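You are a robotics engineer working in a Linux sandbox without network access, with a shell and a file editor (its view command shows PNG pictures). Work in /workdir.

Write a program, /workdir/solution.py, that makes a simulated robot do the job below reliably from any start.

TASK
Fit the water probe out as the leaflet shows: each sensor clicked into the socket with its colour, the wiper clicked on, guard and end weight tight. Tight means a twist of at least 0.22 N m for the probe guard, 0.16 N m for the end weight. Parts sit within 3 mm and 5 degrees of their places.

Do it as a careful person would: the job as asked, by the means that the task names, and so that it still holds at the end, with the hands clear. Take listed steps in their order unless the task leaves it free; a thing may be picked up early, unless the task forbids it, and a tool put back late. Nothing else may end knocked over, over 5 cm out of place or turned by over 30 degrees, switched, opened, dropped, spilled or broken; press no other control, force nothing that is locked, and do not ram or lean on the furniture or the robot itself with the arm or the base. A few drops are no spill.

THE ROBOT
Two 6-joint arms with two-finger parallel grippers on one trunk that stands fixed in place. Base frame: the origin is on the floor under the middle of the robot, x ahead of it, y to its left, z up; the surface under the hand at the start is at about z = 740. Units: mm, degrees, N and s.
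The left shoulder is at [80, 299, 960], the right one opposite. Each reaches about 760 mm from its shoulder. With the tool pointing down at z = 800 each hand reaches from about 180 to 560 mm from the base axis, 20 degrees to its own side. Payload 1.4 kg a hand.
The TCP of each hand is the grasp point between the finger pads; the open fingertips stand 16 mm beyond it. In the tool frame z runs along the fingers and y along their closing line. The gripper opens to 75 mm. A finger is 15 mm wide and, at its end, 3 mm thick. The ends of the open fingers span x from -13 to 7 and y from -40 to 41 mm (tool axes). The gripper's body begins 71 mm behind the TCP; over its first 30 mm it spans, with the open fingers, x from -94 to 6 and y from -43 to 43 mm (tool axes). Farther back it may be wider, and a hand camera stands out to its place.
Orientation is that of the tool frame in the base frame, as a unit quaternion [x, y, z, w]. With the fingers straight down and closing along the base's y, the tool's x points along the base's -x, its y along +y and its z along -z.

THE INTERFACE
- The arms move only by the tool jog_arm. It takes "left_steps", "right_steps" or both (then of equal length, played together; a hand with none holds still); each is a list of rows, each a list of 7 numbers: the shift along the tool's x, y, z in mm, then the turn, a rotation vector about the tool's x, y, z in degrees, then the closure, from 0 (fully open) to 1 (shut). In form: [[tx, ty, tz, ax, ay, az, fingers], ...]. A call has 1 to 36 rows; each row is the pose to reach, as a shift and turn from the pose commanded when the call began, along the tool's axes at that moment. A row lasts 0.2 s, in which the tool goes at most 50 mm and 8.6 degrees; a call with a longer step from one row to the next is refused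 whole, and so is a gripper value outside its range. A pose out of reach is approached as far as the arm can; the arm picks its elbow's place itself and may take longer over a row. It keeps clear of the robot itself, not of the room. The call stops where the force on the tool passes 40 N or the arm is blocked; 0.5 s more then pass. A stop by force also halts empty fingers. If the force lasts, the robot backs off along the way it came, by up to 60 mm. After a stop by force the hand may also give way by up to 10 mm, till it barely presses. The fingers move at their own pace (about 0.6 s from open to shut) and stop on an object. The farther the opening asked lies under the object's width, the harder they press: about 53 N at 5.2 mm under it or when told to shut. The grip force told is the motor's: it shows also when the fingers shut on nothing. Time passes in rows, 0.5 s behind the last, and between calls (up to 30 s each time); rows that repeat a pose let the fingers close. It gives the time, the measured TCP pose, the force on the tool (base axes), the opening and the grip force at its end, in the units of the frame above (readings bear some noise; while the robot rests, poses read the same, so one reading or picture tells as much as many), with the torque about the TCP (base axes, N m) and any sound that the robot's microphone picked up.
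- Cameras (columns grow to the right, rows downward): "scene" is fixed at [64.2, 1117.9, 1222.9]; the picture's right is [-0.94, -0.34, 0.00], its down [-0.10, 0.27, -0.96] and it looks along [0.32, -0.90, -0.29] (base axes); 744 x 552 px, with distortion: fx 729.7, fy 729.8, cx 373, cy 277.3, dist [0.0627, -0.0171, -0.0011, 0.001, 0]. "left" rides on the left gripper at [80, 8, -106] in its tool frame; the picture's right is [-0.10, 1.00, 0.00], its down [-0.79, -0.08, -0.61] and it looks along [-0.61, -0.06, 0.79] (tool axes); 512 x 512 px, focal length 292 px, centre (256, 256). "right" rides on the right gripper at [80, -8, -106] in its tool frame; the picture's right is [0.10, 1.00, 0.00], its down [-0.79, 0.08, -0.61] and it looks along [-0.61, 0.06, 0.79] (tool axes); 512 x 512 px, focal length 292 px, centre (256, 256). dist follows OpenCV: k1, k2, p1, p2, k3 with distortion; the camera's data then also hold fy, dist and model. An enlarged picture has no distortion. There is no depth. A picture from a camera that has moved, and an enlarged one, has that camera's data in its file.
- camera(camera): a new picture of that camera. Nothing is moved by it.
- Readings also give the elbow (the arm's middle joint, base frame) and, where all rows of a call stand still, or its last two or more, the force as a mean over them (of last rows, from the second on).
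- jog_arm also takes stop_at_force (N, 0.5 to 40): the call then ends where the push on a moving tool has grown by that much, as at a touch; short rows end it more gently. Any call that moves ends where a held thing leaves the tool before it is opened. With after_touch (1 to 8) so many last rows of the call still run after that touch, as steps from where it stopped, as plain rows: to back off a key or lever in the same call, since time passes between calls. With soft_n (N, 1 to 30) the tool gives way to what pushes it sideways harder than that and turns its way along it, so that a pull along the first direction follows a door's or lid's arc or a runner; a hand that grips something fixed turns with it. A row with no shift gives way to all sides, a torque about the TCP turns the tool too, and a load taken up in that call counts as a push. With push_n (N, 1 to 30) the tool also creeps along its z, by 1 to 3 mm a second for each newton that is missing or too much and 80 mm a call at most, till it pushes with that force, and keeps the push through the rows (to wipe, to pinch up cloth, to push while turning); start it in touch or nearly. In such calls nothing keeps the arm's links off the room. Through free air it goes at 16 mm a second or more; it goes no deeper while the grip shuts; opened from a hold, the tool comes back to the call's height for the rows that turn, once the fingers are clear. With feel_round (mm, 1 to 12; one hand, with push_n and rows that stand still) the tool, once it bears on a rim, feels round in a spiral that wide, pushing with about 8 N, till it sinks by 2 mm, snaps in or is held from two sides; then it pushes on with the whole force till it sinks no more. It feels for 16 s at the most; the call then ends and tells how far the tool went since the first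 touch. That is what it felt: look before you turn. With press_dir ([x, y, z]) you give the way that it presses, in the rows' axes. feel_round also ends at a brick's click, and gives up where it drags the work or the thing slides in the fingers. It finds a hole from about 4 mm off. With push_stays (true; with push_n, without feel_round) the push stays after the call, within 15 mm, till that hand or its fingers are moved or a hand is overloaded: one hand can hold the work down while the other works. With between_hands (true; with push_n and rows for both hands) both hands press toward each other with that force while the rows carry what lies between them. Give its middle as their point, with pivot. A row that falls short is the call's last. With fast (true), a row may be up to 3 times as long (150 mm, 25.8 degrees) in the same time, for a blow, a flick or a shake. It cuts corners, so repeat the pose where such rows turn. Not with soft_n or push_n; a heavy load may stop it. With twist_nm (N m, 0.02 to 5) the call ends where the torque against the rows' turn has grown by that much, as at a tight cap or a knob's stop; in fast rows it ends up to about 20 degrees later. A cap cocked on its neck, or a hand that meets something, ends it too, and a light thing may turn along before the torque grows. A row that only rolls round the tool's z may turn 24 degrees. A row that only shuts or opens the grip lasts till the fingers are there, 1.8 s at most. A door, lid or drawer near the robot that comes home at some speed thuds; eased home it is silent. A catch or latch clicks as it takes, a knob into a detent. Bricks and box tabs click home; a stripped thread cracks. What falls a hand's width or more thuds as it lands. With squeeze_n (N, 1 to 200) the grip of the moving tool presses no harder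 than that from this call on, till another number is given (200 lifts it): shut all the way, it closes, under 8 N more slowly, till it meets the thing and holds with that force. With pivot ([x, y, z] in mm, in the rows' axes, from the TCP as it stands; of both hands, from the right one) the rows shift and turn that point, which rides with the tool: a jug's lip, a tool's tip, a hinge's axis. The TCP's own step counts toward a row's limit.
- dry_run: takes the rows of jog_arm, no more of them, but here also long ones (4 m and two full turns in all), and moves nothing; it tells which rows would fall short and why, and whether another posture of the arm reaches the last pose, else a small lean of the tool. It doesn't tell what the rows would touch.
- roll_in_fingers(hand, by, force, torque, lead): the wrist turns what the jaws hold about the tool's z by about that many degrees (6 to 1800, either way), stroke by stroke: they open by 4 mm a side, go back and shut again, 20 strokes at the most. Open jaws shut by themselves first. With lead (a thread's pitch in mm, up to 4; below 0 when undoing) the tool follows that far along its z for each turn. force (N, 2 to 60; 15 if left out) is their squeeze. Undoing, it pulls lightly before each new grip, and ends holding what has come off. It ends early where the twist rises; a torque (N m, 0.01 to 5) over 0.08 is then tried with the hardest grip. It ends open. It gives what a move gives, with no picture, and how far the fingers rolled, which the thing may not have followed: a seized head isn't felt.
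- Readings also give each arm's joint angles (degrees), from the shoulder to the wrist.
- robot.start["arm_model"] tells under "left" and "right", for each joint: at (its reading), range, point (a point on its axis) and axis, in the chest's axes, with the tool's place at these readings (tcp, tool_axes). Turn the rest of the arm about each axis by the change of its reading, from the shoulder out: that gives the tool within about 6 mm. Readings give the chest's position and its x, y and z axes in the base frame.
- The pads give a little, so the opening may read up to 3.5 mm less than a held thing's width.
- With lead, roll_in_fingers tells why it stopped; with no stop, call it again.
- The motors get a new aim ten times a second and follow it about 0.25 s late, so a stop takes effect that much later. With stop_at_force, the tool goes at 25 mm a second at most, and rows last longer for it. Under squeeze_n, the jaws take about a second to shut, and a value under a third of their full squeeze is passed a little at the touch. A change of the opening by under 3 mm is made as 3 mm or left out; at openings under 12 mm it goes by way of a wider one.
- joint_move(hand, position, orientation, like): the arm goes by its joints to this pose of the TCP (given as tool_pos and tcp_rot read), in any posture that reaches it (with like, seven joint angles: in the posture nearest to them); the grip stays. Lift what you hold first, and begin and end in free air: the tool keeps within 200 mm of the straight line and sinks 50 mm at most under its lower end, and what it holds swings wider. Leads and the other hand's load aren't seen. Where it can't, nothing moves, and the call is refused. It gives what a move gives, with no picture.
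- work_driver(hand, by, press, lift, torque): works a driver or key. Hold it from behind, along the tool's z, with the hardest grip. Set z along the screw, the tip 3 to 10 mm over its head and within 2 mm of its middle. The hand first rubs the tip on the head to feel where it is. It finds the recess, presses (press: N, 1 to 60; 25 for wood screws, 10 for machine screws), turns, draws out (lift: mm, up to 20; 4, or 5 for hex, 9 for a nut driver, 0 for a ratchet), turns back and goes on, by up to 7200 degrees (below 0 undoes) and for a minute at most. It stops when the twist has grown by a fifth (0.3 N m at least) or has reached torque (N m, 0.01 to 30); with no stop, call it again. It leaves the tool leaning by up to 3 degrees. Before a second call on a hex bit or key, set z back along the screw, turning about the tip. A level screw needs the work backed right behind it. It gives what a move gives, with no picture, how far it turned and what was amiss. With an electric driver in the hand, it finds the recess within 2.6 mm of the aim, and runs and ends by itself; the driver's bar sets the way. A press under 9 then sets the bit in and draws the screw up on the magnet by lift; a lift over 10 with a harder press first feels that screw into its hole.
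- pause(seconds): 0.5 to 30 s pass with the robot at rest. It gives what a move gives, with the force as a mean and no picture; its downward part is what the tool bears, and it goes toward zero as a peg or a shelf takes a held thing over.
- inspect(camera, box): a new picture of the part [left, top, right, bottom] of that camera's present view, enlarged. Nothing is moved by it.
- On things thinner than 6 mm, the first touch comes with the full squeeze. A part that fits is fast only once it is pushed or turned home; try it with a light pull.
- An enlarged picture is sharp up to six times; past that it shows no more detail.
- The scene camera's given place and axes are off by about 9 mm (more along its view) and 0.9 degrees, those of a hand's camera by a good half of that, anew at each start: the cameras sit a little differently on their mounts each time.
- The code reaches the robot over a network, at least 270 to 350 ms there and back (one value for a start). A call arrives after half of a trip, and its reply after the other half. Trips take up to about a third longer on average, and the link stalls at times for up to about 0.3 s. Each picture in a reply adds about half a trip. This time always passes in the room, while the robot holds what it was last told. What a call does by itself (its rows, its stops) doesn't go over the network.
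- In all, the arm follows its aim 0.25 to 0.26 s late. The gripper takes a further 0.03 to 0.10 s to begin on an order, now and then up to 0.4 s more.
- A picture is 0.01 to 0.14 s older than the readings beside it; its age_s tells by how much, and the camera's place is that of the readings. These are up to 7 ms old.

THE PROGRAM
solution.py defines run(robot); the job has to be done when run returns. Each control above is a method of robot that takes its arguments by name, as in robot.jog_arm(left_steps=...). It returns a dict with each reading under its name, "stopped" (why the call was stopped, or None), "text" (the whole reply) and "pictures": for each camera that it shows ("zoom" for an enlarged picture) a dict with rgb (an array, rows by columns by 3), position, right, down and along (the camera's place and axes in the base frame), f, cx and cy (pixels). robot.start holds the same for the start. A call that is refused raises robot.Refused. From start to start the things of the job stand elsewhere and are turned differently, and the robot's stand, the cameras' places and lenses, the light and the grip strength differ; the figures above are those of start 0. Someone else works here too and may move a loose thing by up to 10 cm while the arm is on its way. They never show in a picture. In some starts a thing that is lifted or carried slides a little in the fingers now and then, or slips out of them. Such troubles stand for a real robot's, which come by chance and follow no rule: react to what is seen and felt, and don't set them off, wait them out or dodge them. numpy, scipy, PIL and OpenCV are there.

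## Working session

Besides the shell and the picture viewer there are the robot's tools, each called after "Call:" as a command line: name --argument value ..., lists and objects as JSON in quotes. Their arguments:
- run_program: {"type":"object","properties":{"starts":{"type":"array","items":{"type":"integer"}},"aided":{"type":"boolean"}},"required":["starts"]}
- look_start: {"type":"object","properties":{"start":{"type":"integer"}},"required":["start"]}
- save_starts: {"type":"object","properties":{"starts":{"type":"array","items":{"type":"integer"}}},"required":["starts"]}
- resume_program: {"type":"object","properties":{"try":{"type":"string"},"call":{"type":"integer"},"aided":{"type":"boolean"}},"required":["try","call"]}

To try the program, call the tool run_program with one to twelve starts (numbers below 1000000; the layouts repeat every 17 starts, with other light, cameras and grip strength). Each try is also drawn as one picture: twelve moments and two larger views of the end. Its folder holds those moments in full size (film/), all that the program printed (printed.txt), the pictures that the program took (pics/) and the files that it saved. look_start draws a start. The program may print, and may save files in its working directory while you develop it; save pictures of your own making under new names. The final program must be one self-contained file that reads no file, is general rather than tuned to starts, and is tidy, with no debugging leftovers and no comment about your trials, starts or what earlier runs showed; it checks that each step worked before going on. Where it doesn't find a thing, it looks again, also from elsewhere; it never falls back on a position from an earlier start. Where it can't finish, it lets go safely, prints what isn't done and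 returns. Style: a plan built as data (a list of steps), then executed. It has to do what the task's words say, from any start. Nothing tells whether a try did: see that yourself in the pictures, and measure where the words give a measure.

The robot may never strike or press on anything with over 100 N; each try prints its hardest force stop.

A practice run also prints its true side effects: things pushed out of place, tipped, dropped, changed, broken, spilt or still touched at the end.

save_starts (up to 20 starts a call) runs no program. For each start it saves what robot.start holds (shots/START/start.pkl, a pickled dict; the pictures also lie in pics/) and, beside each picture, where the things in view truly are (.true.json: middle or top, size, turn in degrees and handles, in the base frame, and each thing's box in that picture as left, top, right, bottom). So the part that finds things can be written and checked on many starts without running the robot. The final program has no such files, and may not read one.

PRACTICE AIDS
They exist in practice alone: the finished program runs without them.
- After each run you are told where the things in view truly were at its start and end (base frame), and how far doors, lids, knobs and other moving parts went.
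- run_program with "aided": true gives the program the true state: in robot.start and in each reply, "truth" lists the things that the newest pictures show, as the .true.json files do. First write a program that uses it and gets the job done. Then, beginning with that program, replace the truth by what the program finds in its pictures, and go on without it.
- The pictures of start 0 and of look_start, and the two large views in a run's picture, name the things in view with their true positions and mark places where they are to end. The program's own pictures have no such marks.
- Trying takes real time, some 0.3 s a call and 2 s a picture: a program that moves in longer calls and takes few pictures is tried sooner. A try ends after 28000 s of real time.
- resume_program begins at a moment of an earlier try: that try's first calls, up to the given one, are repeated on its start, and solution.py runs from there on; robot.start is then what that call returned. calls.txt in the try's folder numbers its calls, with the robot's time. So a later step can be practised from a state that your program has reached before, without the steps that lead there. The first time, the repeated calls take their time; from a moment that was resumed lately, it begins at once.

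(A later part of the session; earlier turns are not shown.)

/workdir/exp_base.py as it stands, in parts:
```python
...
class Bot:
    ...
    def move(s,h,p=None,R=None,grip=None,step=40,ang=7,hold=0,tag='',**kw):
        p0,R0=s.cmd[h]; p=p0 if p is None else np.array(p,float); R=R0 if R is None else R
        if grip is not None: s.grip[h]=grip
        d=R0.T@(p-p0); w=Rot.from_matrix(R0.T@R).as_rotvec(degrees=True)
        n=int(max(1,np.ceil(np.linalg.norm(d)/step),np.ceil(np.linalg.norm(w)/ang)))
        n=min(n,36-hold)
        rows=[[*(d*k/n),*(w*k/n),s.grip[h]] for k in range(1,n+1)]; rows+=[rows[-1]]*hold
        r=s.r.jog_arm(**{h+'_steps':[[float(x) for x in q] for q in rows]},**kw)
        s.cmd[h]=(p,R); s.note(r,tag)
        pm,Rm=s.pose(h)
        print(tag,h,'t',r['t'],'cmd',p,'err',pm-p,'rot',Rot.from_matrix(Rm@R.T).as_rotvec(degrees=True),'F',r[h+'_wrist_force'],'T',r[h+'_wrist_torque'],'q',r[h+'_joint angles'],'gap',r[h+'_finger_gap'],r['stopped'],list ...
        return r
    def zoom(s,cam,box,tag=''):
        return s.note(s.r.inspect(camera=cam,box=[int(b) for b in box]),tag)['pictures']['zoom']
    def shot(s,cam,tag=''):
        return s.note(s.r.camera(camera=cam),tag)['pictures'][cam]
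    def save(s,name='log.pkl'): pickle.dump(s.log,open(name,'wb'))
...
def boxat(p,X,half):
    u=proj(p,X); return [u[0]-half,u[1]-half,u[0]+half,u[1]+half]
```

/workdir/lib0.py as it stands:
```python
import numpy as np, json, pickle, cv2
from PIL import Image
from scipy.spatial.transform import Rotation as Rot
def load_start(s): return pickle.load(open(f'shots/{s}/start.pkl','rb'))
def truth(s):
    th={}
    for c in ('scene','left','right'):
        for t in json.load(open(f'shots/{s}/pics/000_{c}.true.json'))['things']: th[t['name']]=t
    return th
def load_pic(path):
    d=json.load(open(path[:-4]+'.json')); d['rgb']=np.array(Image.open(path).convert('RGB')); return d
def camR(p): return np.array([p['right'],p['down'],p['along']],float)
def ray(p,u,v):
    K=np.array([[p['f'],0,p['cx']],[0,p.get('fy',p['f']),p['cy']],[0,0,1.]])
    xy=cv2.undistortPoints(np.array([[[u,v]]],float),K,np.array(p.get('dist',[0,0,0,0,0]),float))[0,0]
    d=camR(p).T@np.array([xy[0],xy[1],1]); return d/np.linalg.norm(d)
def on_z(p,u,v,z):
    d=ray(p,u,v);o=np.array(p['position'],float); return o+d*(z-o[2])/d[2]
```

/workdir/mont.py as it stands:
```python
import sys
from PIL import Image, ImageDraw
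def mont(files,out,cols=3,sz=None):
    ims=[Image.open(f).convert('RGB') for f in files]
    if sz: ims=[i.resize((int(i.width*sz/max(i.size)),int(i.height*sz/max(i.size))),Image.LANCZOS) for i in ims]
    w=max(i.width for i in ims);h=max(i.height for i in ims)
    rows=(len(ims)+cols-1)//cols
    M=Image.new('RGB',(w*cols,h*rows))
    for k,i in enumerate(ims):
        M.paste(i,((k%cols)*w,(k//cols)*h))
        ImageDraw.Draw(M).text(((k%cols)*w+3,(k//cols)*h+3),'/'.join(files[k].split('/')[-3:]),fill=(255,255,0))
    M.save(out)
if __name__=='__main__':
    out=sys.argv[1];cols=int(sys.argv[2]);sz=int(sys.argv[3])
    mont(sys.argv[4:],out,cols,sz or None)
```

Call:
run_program --starts '[0]' --aided true

```text
start 0: the program ran to its end; ended at 40 s after 42 calls; force stops 0; side effects: none; picture: runs/003_start0/film.png
truly, at the start (base frame, mm): bumper ring middle [564.0, 150.0, 745.0], turned 98.0 degrees; green oxygen sensor middle [425.0, 318.0, 783.0], turned -117.0 degrees; blue acidity sensor middle [409.0, 286.0, 783.0], turned -117.0 degrees; yellow turbidity sensor middle [392.0, 254.0, 783.0], turned -117.0 degrees; red conductivity sensor middle [376.0, 222.0, 783.0], turned -117.0 degrees; wiper shaft middle [360.0, 190.0, 795.0], turned -117.0 degrees; wiper brush middle [338.0, 148.0, 780.0], turned -117.0 degrees; probe guard middle [497.0, -343.0, 769.0], turned -101.0 degrees; end weight middle [432.0, -19.0, 750.0], turned 49.0 degrees; sensor holder middle [382.0, 234.0, 765.0], turned -117.0 degrees; funnel lid middle [535.0, 505.0, 753.0], turned -90.0 degrees; silicone bung middle [470.0, 565.0, 753.0], turned -90.0 degrees
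truly, at the end (base frame, mm): bumper ring middle [564.0, 150.0, 745.0], turned 98.0 degrees; green oxygen sensor middle [425.0, 318.0, 783.0], turned -117.0 degrees; blue acidity sensor middle [409.0, 286.0, 783.0], turned -117.0 degrees; yellow turbidity sensor middle [392.0, 254.0, 783.0], turned -117.0 degrees; red conductivity sensor middle [376.0, 222.0, 783.0], turned -117.0 degrees; wiper shaft middle [360.0, 190.0, 795.0], turned -117.0 degrees; wiper brush middle [338.0, 148.0, 780.0], turned -117.0 degrees; probe guard middle [497.0, -343.0, 769.0], turned -101.0 degrees; end weight middle [432.0, -19.0, 750.0], turned 49.0 degrees; sensor holder middle [382.0, 234.0, 765.0], turned -117.0 degrees; probe leaflet middle [806.0, -15.0, 873.0], turned -101.0 degrees
, 3.4, -0.6] T [-0.02, -0.02, 0.07] q [31.0, 20.7, 0.0, 110.9, -11.6, 90.0, 0.0] gap 75.0 None []
z- left t 27.1 cmd [508.  30. 930.] err [-0.3  0.8 -0.4] rot [-0.02 -0.05 -0.01] F [-6.0, 3.1, -0.1] T [-0.04, -0.02, 0.02] q [31.0, 20.8, 0.0, 111.0, -11.9, 90.0, 0.0] gap 75.0 None []
y+ left t 28.2 cmd [508.  31. 930.] err [-0.1  0.4 -0.4] rot [-0.    0.01  0.02] F [1.3, -0.5, -0.2] T [-0.01, 0.01, -0.05] q [31.0, 20.8, 0.0, 111.1, -12.0, 90.0, 0.0] gap 75.0 None []
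y+ left t 29.2 cmd [508.  32. 930.] err [ 0.1  0.1 -0.6] rot [ 0.04 -0.    0.17] F [3.0, -1.6, -1.3] T [-0.04, -0.01, -0.04] q [30.9, 20.8, 0.0, 111.2, -12.0, 89.9, 0.0] gap 75.0 None []
y+ left t 30.2 cmd [508.  33. 930.] err [-0.6 -0.1 -0.9] rot [ 0.04 -0.    0.17] F [3.1, -1.2, 0.0] T [-0.03, 0.04, 0.04] q [30.8, 20.6, 0.0, 111.4, -12.0, 89.9, 0.0] gap 75.0 None []
y+ left t 31.3 cmd [508.  34. 930.] err [-0.5  0.3 -1.5] rot [0.1  0.08 0.3 ] F [4.0, -2.7, 0.1] T [0.04, 0.05, -0.01] q [30.6, 20.6, 0.0, 111.6, -12.1, 89.8, -0.1] gap 75.0 None []
y+ left t 32.3 cmd [508.  35. 930.] err [-0.1  0.9 -2.3] rot [0.11 0.24 0.16] F [2.8, -2.2, -0.9] T [0.03, 0.04, 0.08] q [30.4, 20.6, 0.0, 111.8, -12.2, 89.6, -0.2] gap 75.0 None []
y+ left t 33.3 cmd [508.  36. 930.] err [ 0.1  0.5 -1.8] rot [0.06 0.09 0.15] F [-1.3, 0.8, -4.5] T [-0.07, -0.06, 0.06] q [30.3, 20.5, 0.0, 111.8, -12.2, 89.5, -0.3] gap 75.0 None []
y- left t 34.3 cmd [508.  35. 930.] err [ 0.   1.  -1.8] rot [-0.03  0.12  0.1 ] F [-0.7, 0.0, -1.2] T [0.01, 0.02, 0.02] q [30.4, 20.5, 0.0, 111.8, -12.2, 89.5, -0.2] gap 75.0 None []
y- left t 35.3 cmd [508.  34. 930.] err [-0.5  0.9 -1.4] rot [-0.06  0.03  0.11] F [-0.8, 1.0, -0.6] T [0.01, 0.03, 0.01] q [30.5, 20.5, 0.0, 111.8, -12.2, 89.6, -0.2] gap 75.0 None []
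y- left t 36.3 cmd [508.  33. 930.] err [-0.6  0.5 -1.1] rot [-0.02 -0.05 -0.01] F [-5.7, 4.6, 0.6] T [-0.02, 0.0, -0.08] q [30.7, 20.6, 0.0, 111.6, -12.2, 89.7, -0.2] gap 75.0 None []
y- left t 37.4 cmd [508.  32. 930.] err [-0.2 -0.1  0.4] rot [-0.06 -0.2  -0.02] F [0.3, -0.4, 0.1] T [0.03, -0.06, -0.03] q [30.8, 20.6, 0.0, 111.4, -12.2, 89.8, -0.2] gap 75.0 None []
y- left t 38.4 cmd [508.  31. 930.] err [0.3 0.1 0.7] rot [-0.09 -0.29 -0.01] F [-1.3, 1.5, 1.1] T [-0.03, -0.03, -0.04] q [30.9, 20.7, 0.0, 111.2, -12.1, 89.8, -0.2] gap 75.0 None []
y- left t 39.4 cmd [508.  30. 930.] err [-0.4  0.   0.3] rot [-0.06 -0.2  -0.02] F [-1.9, 2.5, 0.5] T [-0.01, 0.01, -0.03] q [31.1, 20.8, 0.0, 111.2, -12.2, 90.0, -0.1] gap 75.0 None []
```

```bash
cd /workdir; D=$(ls -d runs/* | tail -1); ls $D $D/pics | head -40; cat $D/printed.txt | cut -c1-400
```

```text
runs/003_start0:
calls.txt
film
film.png
log.pkl
pics
printed.txt
solution.py

runs/003_start0/pics:
000_left.json
000_left.png
000_right.json
000_right.png
000_scene.json
000_scene.png
001_zoom.json
001_zoom.png
004_left.json
004_left.png
005_zoom.json
005_zoom.png
007_zoom.json
007_zoom.png
009_left.json
009_left.png
010_zoom.json
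010_zoom.png
011_zoom.json
011_zoom.png
013_left.json
013_left.png
015_zoom.json
015_zoom.png
016_zoom.json
016_zoom.png
018_left.json
018_left.png
019_zoom.json
019_zoom.png
/workdir/runs/003_start0 ['.link', 'solution.py', 'printed.txt', 'pics'] True
 right t 2.6 cmd [ 300. -300. 1010.] err [ 0.9  0.  -0.6] rot [-0.23 -0.11 -0.23] F [-5.0, -0.3, -3.8] T [0.0, 0.01, -0.08] q [0.1, 3.0, 0.0, 94.8, 82.2, 90.2, 0.3] gap 75.0 None []
p10 left t 4.7 cmd [396.66  97.1  950.  ] err [-0.36 -0.1   0.1 ] rot [-0.16 -0.19  0.32] F [-2.5, 1.8, -1.4] T [0.0, -0.07, 0.03] q [31.1, 27.3, 0.0, 76.5, 66.0, 90.1, 0.3] gap 75.0 None []
t: 4.7
left_tool_pos: [396.3, 97.0, 950.1]
left_tcp_rot: [0.264, 0.96, -0.024, 0.086]
left_wrist_force: [-2.5, 1.8, -1.4]
left_wrist_torque: [0.0, -0.07, 0.03]
left_finger_gap: 75.0
left_finger_force: 0.0
left_joint angles: [31.1, 27.3, 0.0, 76.5, 66.0, 90.1, 0.3]
left_elbow: [181.0, 226.9, 1194.8]
right_tool_pos: [301.0, -300.2, 1009.5]
right_tcp_rot: [0.003, 1.0, -0.002, 0.001]
right_wrist_force: [-1.9, 0.8, -1.3]
right_wrist_torque: [-0.02, 0.07, -0.03]
right_finger_gap: 75.0
right_finger_force: 0.1
right_joint angles: [0.1, 3.0, 0.0, 94.8, 82.2, 90.2, 0.3]
right_elbow: [94.0, -299.9, 1224.1]
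left joints allow a turn about the tool's z of: [120.0, -120.0]
chest position: [0.1, -0.1, 960.1]
chest axes: [[1.0, 0.0, 0.0], [0.0, 1.0, 0.0], [0.0, 0.0, 1.0]]
p30 left t 7.5 cmd [456.61  60.97 930.  ] err [-0.41  0.03 -1.1 ] rot [0.03 0.16 0.2 ] F [4.2, -3.4, 2.2] T [0.01, 0.1, -0.06] q [31.1, 25.2, 0.0, 87.7, 37.3, 90.2, 0.2] gap 75.0 None []
t: 7.5
left_tool_pos: [456.2, 61.0, 928.9]
left_tcp_rot: [0.257, 0.931, -0.069, 0.248]
left_wrist_force: [4.2, -3.4, 2.2]
left_wrist_torque: [0.01, 0.1, -0.06]
left_finger_gap: 75.0
left_finger_force: 0.0
left_joint angles: [31.1, 25.2, 0.0, 87.7, 37.3, 90.2, 0.2]
left_elbow: [172.9, 232.1, 1199.0]
right_tool_pos: [301.0, -300.2, 1009.5]
right_tcp_rot: [0.002, 1.0, -0.002, 0.001]
right_wrist_force: [-2.4, -0.1, -1.2]
right_wrist_torque: [-0.03, -0.01, -0.01]
right_finger_gap: 75.0
right_finger_force: 0.1
right_joint angles: [0.1, 3.0, 0.0, 94.8, 82.2, 90.2, 0.3]
right_elbow: [94.0, -299.9, 1224.1]
left joints allow a turn about the tool's z of: [120.0, -120.0]
chest position: [0.1, -0.1, 960.1]
chest axes: [[1.0, 0.0, 0.0], [0.0, 1.0, 0.0], [0.0, 0.0, 1.0]]
p45 left t 10.4 cmd [508.  30. 930.] err [-0.5  0.3 -0.1] rot [0.19 0.33 0.24] F [-5.9, 4.1, -0.8] T [0.03, 0.0, 0.04] q [31.1, 27.2, 0.0, 91.0, 17.2, 90.2, 0.3] gap 75.0 None []
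t: 10.4
left_tool_pos: [507.5, 30.3, 929.9]
left_tcp_rot: [0.246, 0.892, -0.101, 0.366]
left_wrist_force: [-5.9, 4.1, -0.8]
left_wrist_torque: [0.03, 0.0, 0.04]
left_finger_gap: 75.0
left_finger_force: 0.2
left_joint angles: [31.1, 27.2, 0.0, 91.0, 17.2, 90.2, 0.3]
left_elbow: [180.2, 226.9, 1195.4]
right_tool_pos: [301.0, -299.9, 1009.6]
right_tcp_rot: [0.002, 1.0, -0.002, 0.001]
right_wrist_force: [0.9, -0.4, 0.2]
right_wrist_torque: [-0.02, 0.0, -0.01]
right_finger_gap: 75.0
right_finger_force: 0.1
right_joint angles: [0.1, 2.9, 0.0, 94.8, 82.2, 90.2, 0.3]
right_elbow: [94.0, -299.9, 1224.1]
left joints allow a turn about the tool's z of: [120.0, -120.0]
chest position: [0.1, -0.1, 960.1]
chest axes: [[1.0, 0.0, 0.0], [0.0, 1.0, 0.0], [0.0, 0.0, 1.0]]
p60 left t 13.4 cmd [508.  30. 930.] err [-0.3  1.  -0.6] rot [0.06 0.09 0.15] F [6.4, -3.1, 0.2] T [0.02, 0.09, -0.04] q [31.0, 20.8, 0.0, 111.1, -11.8, 90.0, 0.1] gap 75.0 None []
t: 13.4
left_tool_pos: [507.7, 31.0, 929.4]
left_tcp_rot: [0.231, 0.835, -0.133, 0.481]
left_wrist_force: [6.4, -3.1, 0.2]
left_wrist_torque: [0.02, 0.09, -0.04]
left_finger_gap: 75.0
left_finger_force: 0.1
left_joint angles: [31.0, 20.8, 0.0, 111.1, -11.8, 90.0, 0.1]
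left_elbow: [158.1, 241.0, 1206.9]
right_tool_pos: [301.0, -299.9, 1009.6]
right_tcp_rot: [0.002, 1.0, -0.002, 0.001]
right_wrist_force: [1.2, -0.8, 0.2]
right_wrist_torque: [-0.02, 0.01, -0.02]
right_finger_gap: 75.0
right_finger_force: 0.1
right_joint angles: [0.1, 2.9, 0.0, 94.8, 82.2, 90.2, 0.3]
right_elbow: [94.0, -299.9, 1224.1]
left joints allow a turn about the tool's z of: [120.0, -120.0]
chest position: [0.1, -0.1, 960.1]
chest axes: [[1.0, 0.0, 0.0], [0.0, 1.0, 0.0], [0.0, 0.0, 1.0]]
z+ left t 15.9 cmd [508.  30. 931.] err [-0.3  0.  -1. ] rot [-0.02 -0.05 -0.01] F [-0.5, -0.2, -0.2] T [-0.01, 0.05, 0.01] q [31.1, 20.9, 0.0, 110.9, -11.8, 90.0, 0.0] gap 75.0 None []
z+ left t 17.0 cmd [508.  30. 932.] err [ 0.2 -0.3 -0.8] rot [-0.11 -0.02 -0.06] F [4.7, -3.8, -0.7] T [0.06, 0.06, -0.02] q [31.1, 20.8, 0.0, 110.8, -11.7, 90.0, 0.1] gap 75.0 None []
z+ left t 18.0 cmd [508.  30. 933.] err [ 0.1 -0.3 -1.1] rot [-0.11 -0.02 -0.06] F [1.2, -0.4, -1.3] T [0.01, -0.03, 0.04] q [31.1, 20.8, 0.0, 110.7, -11.6, 90.0, 0.0] gap 75.0 None []
z+ left t 19.0 cmd [508.  30. 934.] err [ 0.3  0.  -0.6] rot [-0.18 -0.27 -0.06] F [1.8, -0.1, -2.0] T [0.0, -0.03, -0.03] q [31.0, 20.5, 0.0, 110.7, -11.5, 90.0, 0.0] gap 75.0 None []
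z+ left t 20.0 cmd [508.  30. 935.] err [ 0.4 -0.4 -1.2] rot [-0.14 -0.11 -0.05] F [-0.3, -0.1, -1.5] T [-0.03, -0.04, -0.01] q [31.1, 20.6, 0.0, 110.5, -11.3, 90.0, 0.0] gap 75.0 None []
z+ left t 21.0 cmd [508.  30. 936.] err [ 0.4 -0.4 -1.1] rot [-0.14 -0.11 -0.05] F [0.5, 0.1, -2.2] T [-0.05, -0.04, 0.0] q [31.1, 20.5, 0.0, 110.4, -11.0, 90.0, 0.0] gap 75.0 None []
z- left t 22.1 cmd [508.  30. 935.] err [ 0.   0.1 -0.9] rot [-0.11 -0.02 -0.06] F [2.6, -1.1, -0.3] T [-0.01, -0.01, -0.02] q [31.0, 20.5, 0.0, 110.5, -11.1, 90.0, 0.0] gap 75.0 None []
z- left t 23.1 cmd [508.  30. 934.] err [-0.2 -0.1 -0.2] rot [-0.11 -0.02 -0.06] F [1.7, -0.6, 0.3] T [-0.01, 0.02, 0.0] q [31.1, 20.5, 0.0, 110.5, -11.1, 90.0, 0.0] gap 75.0 None []
z- left t 24.1 cmd [508.  30. 933.] err [-0.4  0.  -0.2] rot [-0.02 -0.05 -0.01] F [-5.6, 3.6, -0.9] T [-0.01, -0.05, 0.01] q [31.1, 20.5, 0.0, 110.6, -11.2, 90.0, 0.0] gap 75.0 None []
z- left t 25.1 cmd [508.  30. 932.] err [-0.4  0.1  0.2] rot [-0.02 -0.05 -0.01] F [5.0, -3.2, 1.6] T [0.0, 0.0, -0.03] q [31.1, 20.6, 0.0, 110.7, -11.4, 90.0, 0.0] gap 75.0 None []
z- left t 26.1 cmd [508.  30. 931.] err [-0.2  0.7 -0.3] rot [-0.02 -0.05 -0.01] F [-6.1, 3.4, -0.6] T [-0.02, -0.02, 0.07] q [31.0, 20.7, 0.0, 110.9, -11.6, 90.0, 0.0] gap 75.0 None []
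z- left t 27.1 cmd [508.  30. 930.] err [-0.3  0.8 -0.4] rot [-0.02 -0.05 -0.01] F [-6.0, 3.1, -0.1] T [-0.04, -0.02, 0.02] q [31.0, 20.8, 0.0, 111.0, -11.9, 90.0, 0.0] gap 75.0 None []
y+ left t 28.2 cmd [508.  31. 930.] err [-0.1  0.4 -0.4] rot [-0.    0.01  0.02] F [1.3, -0.5, -0.2] T [-0.01, 0.01, -0.05] q [31.0, 20.8, 0.0, 111.1, -12.0, 90.0, 0.0] gap 75.0 None []
y+ left t 29.2 cmd [508.  32. 930.] err [ 0.1  0.1 -0.6] rot [ 0.04 -0.    0.17] F [3.0, -1.6, -1.3] T [-0.04, -0.01, -0.04] q [30.9, 20.8, 0.0, 111.2, -12.0, 89.9, 0.0] gap 75.0 None []
y+ left t 30.2 cmd [508.  33. 930.] err [-0.6 -0.1 -0.9] rot [ 0.04 -0.    0.17] F [3.1, -1.2, 0.0] T [-0.03, 0.04, 0.04] q [30.8, 20.6, 0.0, 111.4, -12.0, 89.9, 0.0] gap 75.0 None []
y+ left t 31.3 cmd [508.  34. 930.] err [-0.5  0.3 -1.5] rot [0.1  0.08 0.3 ] F [4.0, -2.7, 0.1] T [0.04, 0.05, -0.01] q [30.6, 20.6, 0.0, 111.6, -12.1, 89.8, -0.1] gap 75.0 None []
y+ left t 32.3 cmd [508.  35. 930.] err [-0.1  0.9 -2.3] rot [0.11 0.24 0.16] F [2.8, -2.2, -0.9] T [0.03, 0.04, 0.08] q [30.4, 20.6, 0.0, 111.8, -12.2, 89.6, -0.2] gap 75.0 None []
y+ left t 33.3 cmd [508.  36. 930.] err [ 0.1  0.5 -1.8] rot [0.06 0.09 0.15] F [-1.3, 0.8, -4.5] T [-0.07, -0.06, 0.06] q [30.3, 20.5, 0.0, 111.8, -12.2, 89.5, -0.3] gap 75.0 None []
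y- left t 34.3 cmd [508.  35. 930.] err [ 0.   1.  -1.8] rot [-0.03  0.12  0.1 ] F [-0.7, 0.0, -1.2] T [0.01, 0.02, 0.02] q [30.4, 20.5, 0.0, 111.8, -12.2, 89.5, -0.2] gap 75.0 None []
y- left t 35.3 cmd [508.  34. 930.] err [-0.5  0.9 -1.4] rot [-0.06  0.03  0.11] F [-0.8, 1.0, -0.6] T [0.01, 0.03, 0.01] q [30.5, 20.5, 0.0, 111.8, -12.2, 89.6, -0.2] gap 75.0 None []
y- left t 36.3 cmd [508.  33. 930.] err [-0.6  0.5 -1.1] rot [-0.02 -0.05 -0.01] F [-5.7, 4.6, 0.6] T [-0.02, 0.0, -0.08] q [30.7, 20.6, 0.0, 111.6, -12.2, 89.7, -0.2] gap 75.0 None []
y- left t 37.4 cmd [508.  32. 930.] err [-0.2 -0.1  0.4] rot [-0.06 -0.2  -0.02] F [0.3, -0.4, 0.1] T [0.03, -0.06, -0.03] q [30.8, 20.6, 0.0, 111.4, -12.2, 89.8, -0.2] gap 75.0 None []
y- left t 38.4 cmd [508.  31. 930.] err [0.3 0.1 0.7] rot [-0.09 -0.29 -0.01] F [-1.3, 1.5, 1.1] T [-0.03, -0.03, -0.04] q [30.9, 20.7, 0.0, 111.2, -12.1, 89.8, -0.2] gap 75.0 None []
y- left t 39.4 cmd [508.  30. 930.] err [-0.4  0.   0.3] rot [-0.06 -0.2  -0.02] F [-1.9, 2.5, 0.5] T [-0.01, 0.01, -0.03] q [31.1, 20.8, 0.0, 111.2, -12.2, 90.0, -0.1] gap 75.0 None []
```

```bash
cd /workdir; P=runs/003_start0/pics; ls $P/*.png | tail -n +4 | tr '\n' ' '; python3 mont.py tmp/a.png 4 460 $(ls $P/*.png | tail -n +5 | head -12)
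```

```text
runs/003_start0/pics/001_zoom.png runs/003_start0/pics/004_left.png runs/003_start0/pics/005_zoom.png runs/003_start0/pics/007_zoom.png runs/003_start0/pics/009_left.png runs/003_start0/pics/010_zoom.png runs/003_start0/pics/011_zoom.png runs/003_start0/pics/013_left.png runs/003_start0/pics/015_zoom.png runs/003_start0/pics/016_zoom.png runs/003_start0/pics/018_left.png runs/003_start0/pics/019_zoom.png runs/003_start0/pics/020_zoom.png 
```

View /workdir/tmp/a.png

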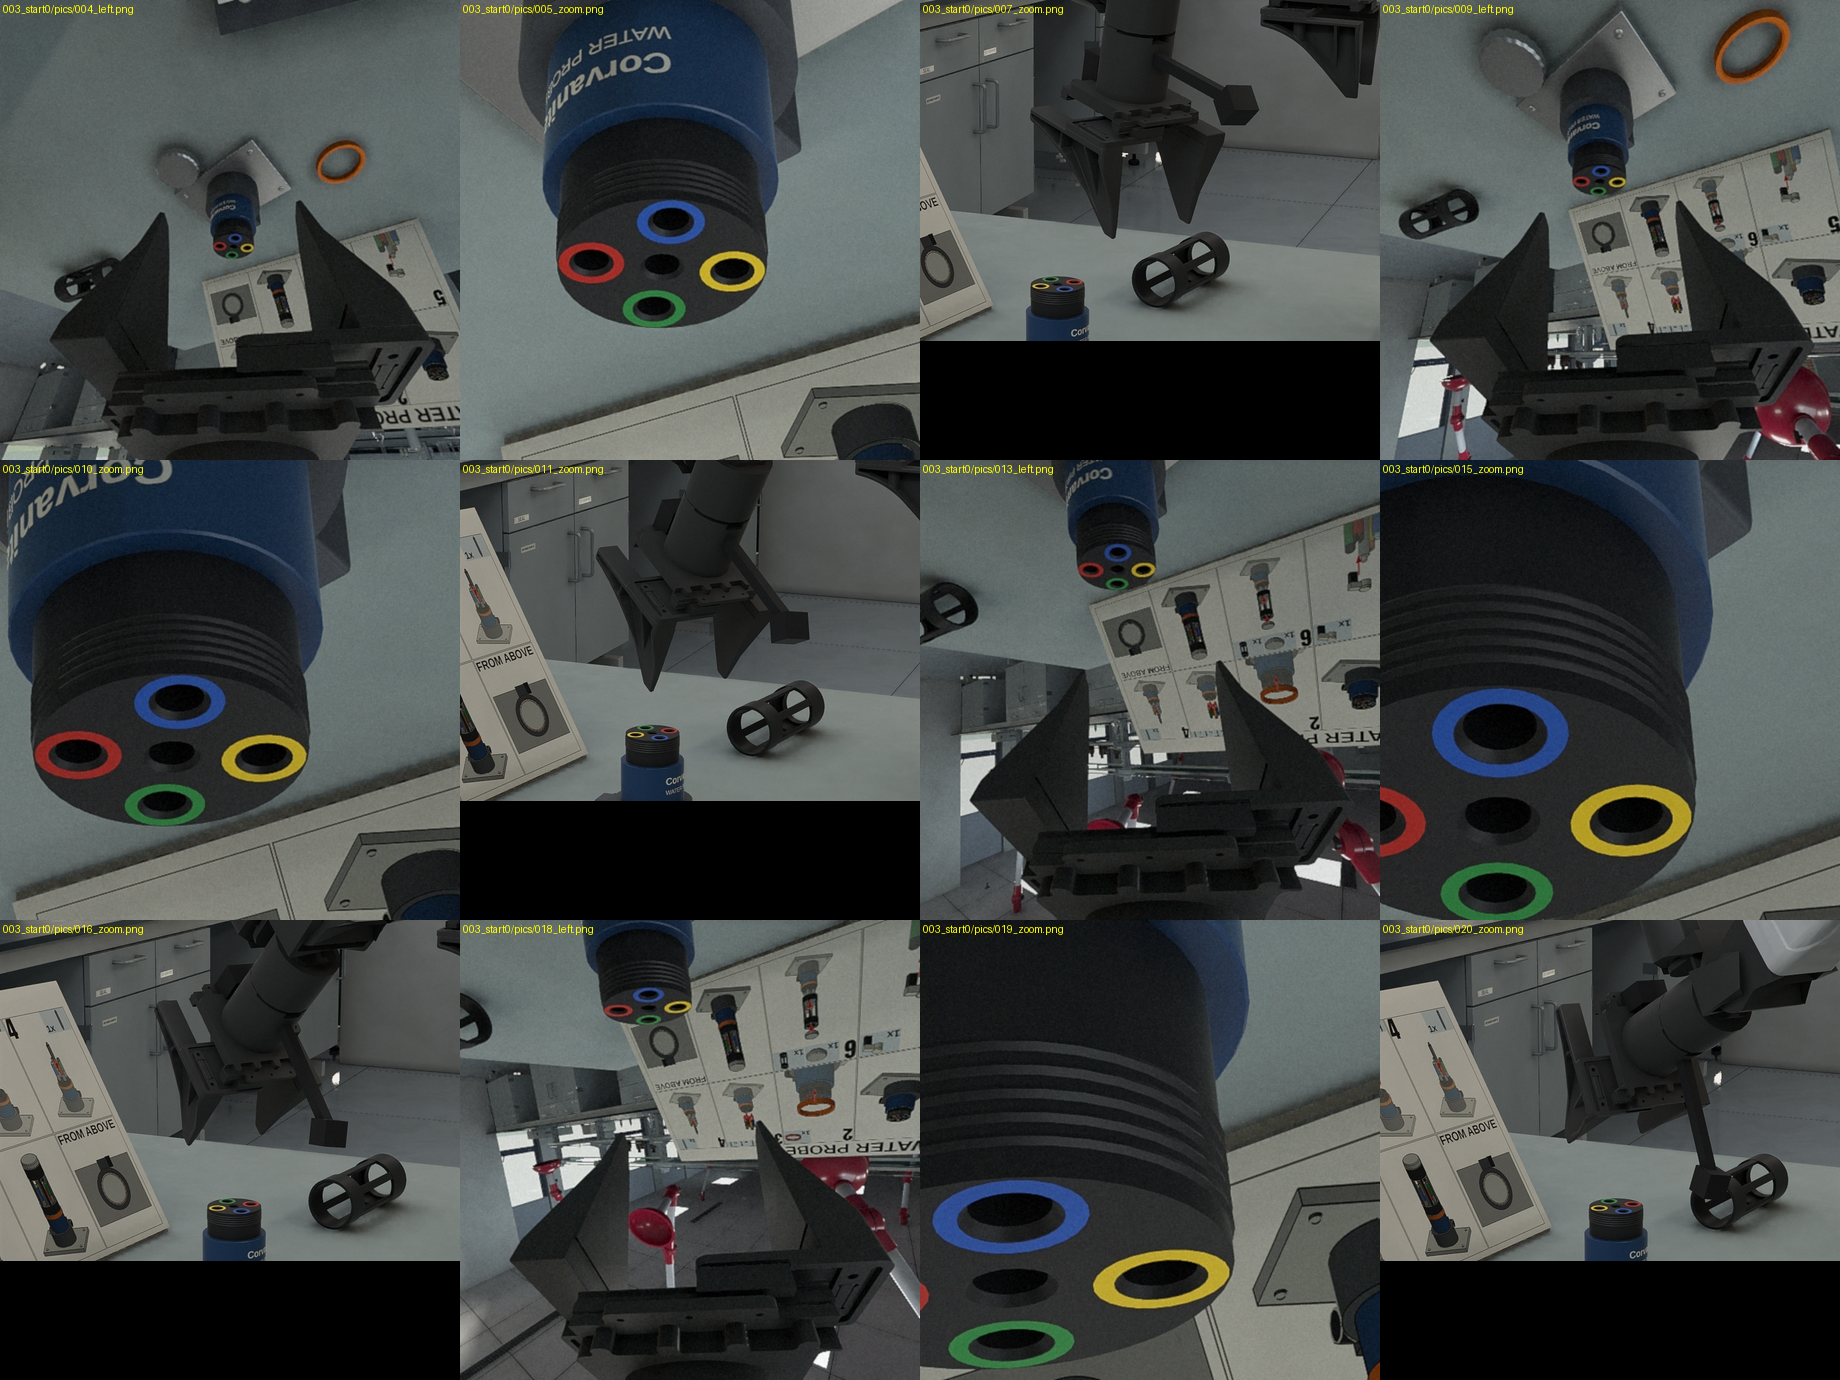

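View /workdir/runs/003_start0/pics/001_zoom.png

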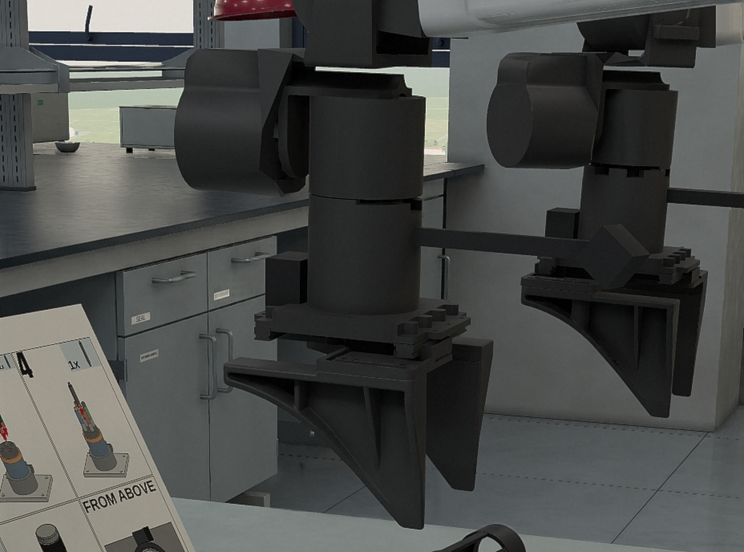

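```bash
mkdir -p /workdir/src; cd /workdir; cat > src/a_geom.py <<'EOF'
import cv2
import numpy as np
from scipy.spatial.transform import Rotation

# ------------------------------------------------------------------ geometry
# A pose is a 4 x 4 matrix; lengths are in mm and angles in degrees.

EX, EY, UP = np.eye(3)


def vec(*values):
    return np.array(values, float)


def norm(v):
    return float(np.linalg.norm(v))


def unit(v):
    return np.asarray(v, float) / max(norm(v), 1e-9)


def heading(azimuth):
    return vec(np.cos(np.radians(azimuth)), np.sin(np.radians(azimuth)), 0)


def azimuth_of(v):
    return float(np.degrees(np.arctan2(v[1], v[0])))


def wrap(angle):
    return (angle + 180) % 360 - 180


def angle_between(a, b):
    return float(np.degrees(np.arccos(np.clip(unit(a) @ unit(b), -1, 1))))


def rotation(rotvec):
    return cv2.Rodrigues(np.radians(np.asarray(rotvec, float)))[0]


def rotvec_of(matrix):
    return Rotation.from_matrix(matrix[:3, :3]).as_rotvec(degrees=True)


def swing(a, b):
    """The smallest turn that takes direction a to direction b, as a rotation vector."""
    axis = np.cross(a, b)
    if norm(axis) < 1e-6:
        axis = np.cross(a, EX if abs(unit(a)[0]) < 0.9 else EY)
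    return unit(axis) * angle_between(a, b)


def pose(position=(0, 0, 0), axes=np.eye(3)):
    result = np.eye(4)
    result[:3, :3], result[:3, 3] = axes, position
    return result


def inv(p):
    return pose(-p[:3, :3].T @ p[:3, 3], p[:3, :3].T)


def apply(p, points):
    return np.asarray(points, float) @ p[:3, :3].T + p[:3, 3]


def shifted(p, shift):
    return pose(shift) @ p


def turned(p, rotvec, about):
    r = rotation(rotvec)
    return pose(about - r @ about, r) @ p


def along(p, z):
    """The point at height z on the z axis of a pose."""
    return p[:3, 3] + z * p[:3, 2]


def between(a, b, share):
    turn = rotation(share * rotvec_of(b @ inv(a)))
    return pose(a[:3, 3] + share * (b[:3, 3] - a[:3, 3]), turn @ a[:3, :3])


def upright(position, azimuth=0):
    return pose(position, rotation(UP * azimuth))


def pointing(position, axis):
    return pose(position, rotation(swing(UP, axis)))


def pitched(position, azimuth, pitch):
    """A tool pose with a level closing line, the fingers raised from straight down toward the azimuth."""
    z = heading(azimuth) * np.sin(np.radians(pitch)) - UP * np.cos(np.radians(pitch))
    y = heading(azimuth + 90)
    return pose(position, np.column_stack([np.cross(y, z), y, z]))

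EOF
cat > dev.py <<'EOF'
import sys,json,pickle,glob,os
import numpy as np, cv2
from PIL import Image
np.set_printoptions(precision=2,suppress=True,linewidth=200)
def load_src(upto='z'):
    g={}
    for f in sorted(glob.glob('/workdir/src/*.py')):
        if os.path.basename(f)[0]<=upto: exec(compile(open(f).read(),f,'exec'),g)
    return {k:v for k,v in g.items() if not k.startswith('__')}
def load_start(s): return pickle.load(open(f'/workdir/shots/{s}/start.pkl','rb'))
def truth(s):
    th={}
    for c in ('scene','left','right'):
        for t in json.load(open(f'/workdir/shots/{s}/pics/000_{c}.true.json'))['things']: th[t['name']]=t
    return th
def load_pic(path):
    d=json.load(open(path[:-4]+'.json')); d['rgb']=np.array(Image.open(path).convert('RGB')); return d
def tile(ims,out,cols=3,sz=None):
    if sz: ims=[cv2.resize(i,None,fx=sz/max(i.shape[:2]),fy=sz/max(i.shape[:2]),interpolation=cv2.INTER_AREA) for i in ims]
    h=max(i.shape[0] for i in ims);w=max(i.shape[1] for i in ims);rows=(len(ims)+cols-1)//cols
    M=np.zeros((h*rows,w*cols,3),np.uint8)
    for k,i in enumerate(ims): M[(k//cols)*h:(k//cols)*h+i.shape[0],(k%cols)*w:(k%cols)*w+i.shape[1]]=i
    Image.fromarray(M).save(out)
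def bright(rgb,g=0.7): return (255*(rgb/255.)**g).astype(np.uint8)
EOF
cat > exp2.py <<'EOF'
def run(robot):
    b=Bot(robot)
    sc=robot.start['pictures']['scene']
    T={t['name']:t for t in robot.start['truth']}
    def around(h,X,views,half):
        X=np.array(X,float); j=np.array([60,300 if h=='left' else -300])
        az0=np.degrees(np.arctan2(X[1]-j[1],X[0]-j[0]))
        for daz,pitch,dist in views:
            R=pitched(az0+daz,pitch)
            tcp=X-R@(np.array([80,0,-106])+dist*np.array([-0.40,0,0.917]))
            r=b.move(h,tcp,R,tag='view')
            p=r['pictures'].get(h) or b.shot(h)
            b.zoom(h,boxat(p,X,half*292/dist),'z')
    for n,t in T.items():
        if 'sensor' in n and 'holder' not in n or 'wiper' in n or n in('bumper ring','probe guard','end weight'):
            b.zoom('scene',boxat(sc,t['centre'],40),n)
    b.zoom('scene',boxat(sc,[526,0,800],60),'probe')
    g=np.array(T['probe guard']['centre'])
    b.move('right',[350,-280,1000])
    around('right',g,[(0,0,260),(50,20,240),(-50,30,240)],85)
    b.move('right',[350,-280,1000],pitched(0,0))
    around('right',[526,0,810],[(0,20,300),(20,35,280)],90)
    b.move('right',[300,-300,1000],pitched(0,0))
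    around('left',T['sensor holder']['centre'],[(0,0,300),(0,25,300),(30,25,300)],130)
    around('left',[526,0,810],[(0,20,300),(-20,35,280)],90)
    b.save()
EOF
sed -i 's/^        print(tag,h/        say(tag,h/' exp_base.py; cat >> exp_base.py <<'EOF'
def say(*a): print(*a,file=open('say.txt','a'))
EOF
cat exp_base.py exp2.py > solution.py
```

```text
(no output)
```

Call:
run_program --starts '[7]' --aided true

```text
start 7: the program ran to its end; ended at 44 s after 43 calls; force stops 0; side effects: none; picture: runs/004_start7/film.png
truly, at the start (base frame, mm): bumper ring middle [422.0, -287.0, 745.0], turned 90.0 degrees; green oxygen sensor middle [511.0, 294.0, 783.0], turned -108.0 degrees; blue acidity sensor middle [500.0, 260.0, 783.0], turned -108.0 degrees; yellow turbidity sensor middle [488.0, 225.0, 783.0], turned -108.0 degrees; red conductivity sensor middle [477.0, 191.0, 783.0], turned -108.0 degrees; wiper shaft middle [466.0, 157.0, 795.0], turned -108.0 degrees; wiper brush middle [451.0, 113.0, 780.0], turned -108.0 degrees; probe guard middle [592.0, -256.0, 769.0], turned 77.0 degrees; end weight middle [380.0, -189.0, 750.0], turned -82.0 degrees; silicone bung middle [470.0, 565.0, 753.0], turned -90.0 degrees; funnel lid middle [535.0, 505.0, 753.0], turned -90.0 degrees; filter funnel middle [540.0, 625.0, 779.0], turned -90.0 degrees; sensor holder middle [481.0, 205.0, 765.0], turned -108.0 degrees; suction flask middle [505.0, 747.0, 795.0], turned -90.0 degrees
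truly, at the end (base frame, mm): bumper ring middle [422.0, -287.0, 745.0], turned 90.0 degrees; green oxygen sensor middle [511.0, 294.0, 783.0], turned -108.0 degrees; blue acidity sensor middle [500.0, 260.0, 783.0], turned -108.0 degrees; yellow turbidity sensor middle [488.0, 225.0, 783.0], turned -108.0 degrees; red conductivity sensor middle [477.0, 191.0, 783.0], turned -108.0 degrees; wiper shaft middle [466.0, 157.0, 795.0], turned -108.0 degrees; wiper brush middle [451.0, 113.0, 780.0], turned -108.0 degrees; probe guard middle [592.0, -256.0, 769.0], turned 77.0 degrees; end weight middle [380.0, -189.0, 750.0], turned -82.0 degrees; sensor holder middle [481.0, 205.0, 765.0], turned -108.0 degrees; probe leaflet middle [742.0, 85.0, 873.0], turned -94.0 degrees
```

```bash
cd /workdir; D=$(ls -d runs/* | tail -1); cut -c1-120 $D/say.txt; python3 - <<EOF
from dev import *
fs=sorted(glob.glob('$D/pics/*zoom.png')); print(fs)
tile([bright(load_pic(f)['rgb']) for f in fs[10:]],'tmp/a.png',4,480)
tile([bright(load_pic(f)['rgb']) for f in fs[:10]],'tmp/b.png',4,480)
EOF
```

```text
 right t 6.6 cmd [ 350. -280. 1000.] err [-2.6  0.2  2.3] rot [-0.34 -0.11 -0.11] F [-6.4, -0.1, -3.1] T [-0.07, -0.02, 
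view right t 8.4 cmd [ 568.08 -257.98  901.42] err [-74.78  -9.42  31.68] rot [ 0.02 -0.46 -1.86] F [-8.9, -1.7, -3.0] T
view right t 12.0 cmd [ 560.79 -300.13  870.73] err [-76.19  -6.67  31.57] rot [ 0.05 -0.19 -1.78] F [1.2, 0.4, 0.2] T [
view right t 16.8 cmd [ 542.11 -205.63  859.8 ] err [-72.71  -5.57  33.1 ] rot [ 0.45 -0.47 -1.15] F [-4.7, -1.9, -0.6] 
 right t 20.3 cmd [ 350. -280. 1000.] err [-77.3   1.6  31.4] rot [ 0.23 -0.46 -1.83] F [-2.4, 0.4, -3.1] T [-0.02, -0.0
view right t 22.5 cmd [445.77 -51.65 955.22] err [-68.67  -3.55  32.88] rot [ 0.18 -0.03 -1.66] F [-5.8, -5.2, -4.1] T [
view right t 25.1 cmd [457.83 -89.72 915.14] err [-71.13  -4.78  30.76] rot [ 0.07 -0.35 -1.6 ] F [5.2, 3.7, 1.9] T [-0.
 right t 28.8 cmd [ 300. -300. 1000.] err [-74.2   0.   28.9] rot [ 0.11 -0.23 -1.49] F [-2.0, 0.8, -3.4] T [-0.01, -0.0
view left t 31.4 cmd [441.98 213.8  934.1 ] err [-2.38  1.9   0.4 ] rot [-0.13 -0.1  -0.14] F [-6.9, 1.3, -2.8] T [-0.07
view left t 34.0 cmd [375.92 228.71 901.35] err [ 0.58  0.09 -2.75] rot [-0.01  0.01  0.01] F [4.5, -0.8, 0.5] T [0.02, 
view left t 36.9 cmd [378.15 173.   901.35] err [-0.15  1.1   0.25] rot [-0.33 -0.17 -0.27] F [-4.4, 2.7, -1.5] T [-0.06
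view left t 40.3 cmd [445.77  51.65 955.22] err [1.03 0.05 0.38] rot [ 0.12 -0.32  0.15] F [-7.7, 5.0, -3.3] T [-0.02, -
view left t 42.9 cmd [457.83  89.72 915.14] err [-0.43  0.28 -1.24] rot [-0.01 -0.04  0.24] F [6.3, -1.9, -0.4] T [0.07,
['runs/004_start7/pics/001_zoom.png', 'runs/004_start7/pics/002_zoom.png', 'runs/004_start7/pics/003_zoom.png', 'runs/004_start7/pics/004_zoom.png', 'runs/004_start7/pics/005_zoom.png', 'runs/004_start7/pics/006_zoom.png', 'runs/004_start7/pics/007_zoom.png', 'runs/004_start7/pics/008_zoom.png', 'runs/004_start7/pics/009_zoom.png', 'runs/004_start7/pics/010_zoom.png', 'runs/004_start7/pics/015_zoom.png', 'runs/004_start7/pics/019_zoom.png', 'runs/004_start7/pics/023_zoom.png', 'runs/004_start7/pics/028_zoom.png', 'runs/004_start7/pics/031_zoom.png', 'runs/004_start7/pics/036_zoom.png', 'runs/004_start7/pics/040_zoom.png', 'runs/004_start7/pics/043_zoom.png', 'runs/004_start7/pics/047_zoom.png', 'runs/004_start7/pics/050_zoom.png']
```

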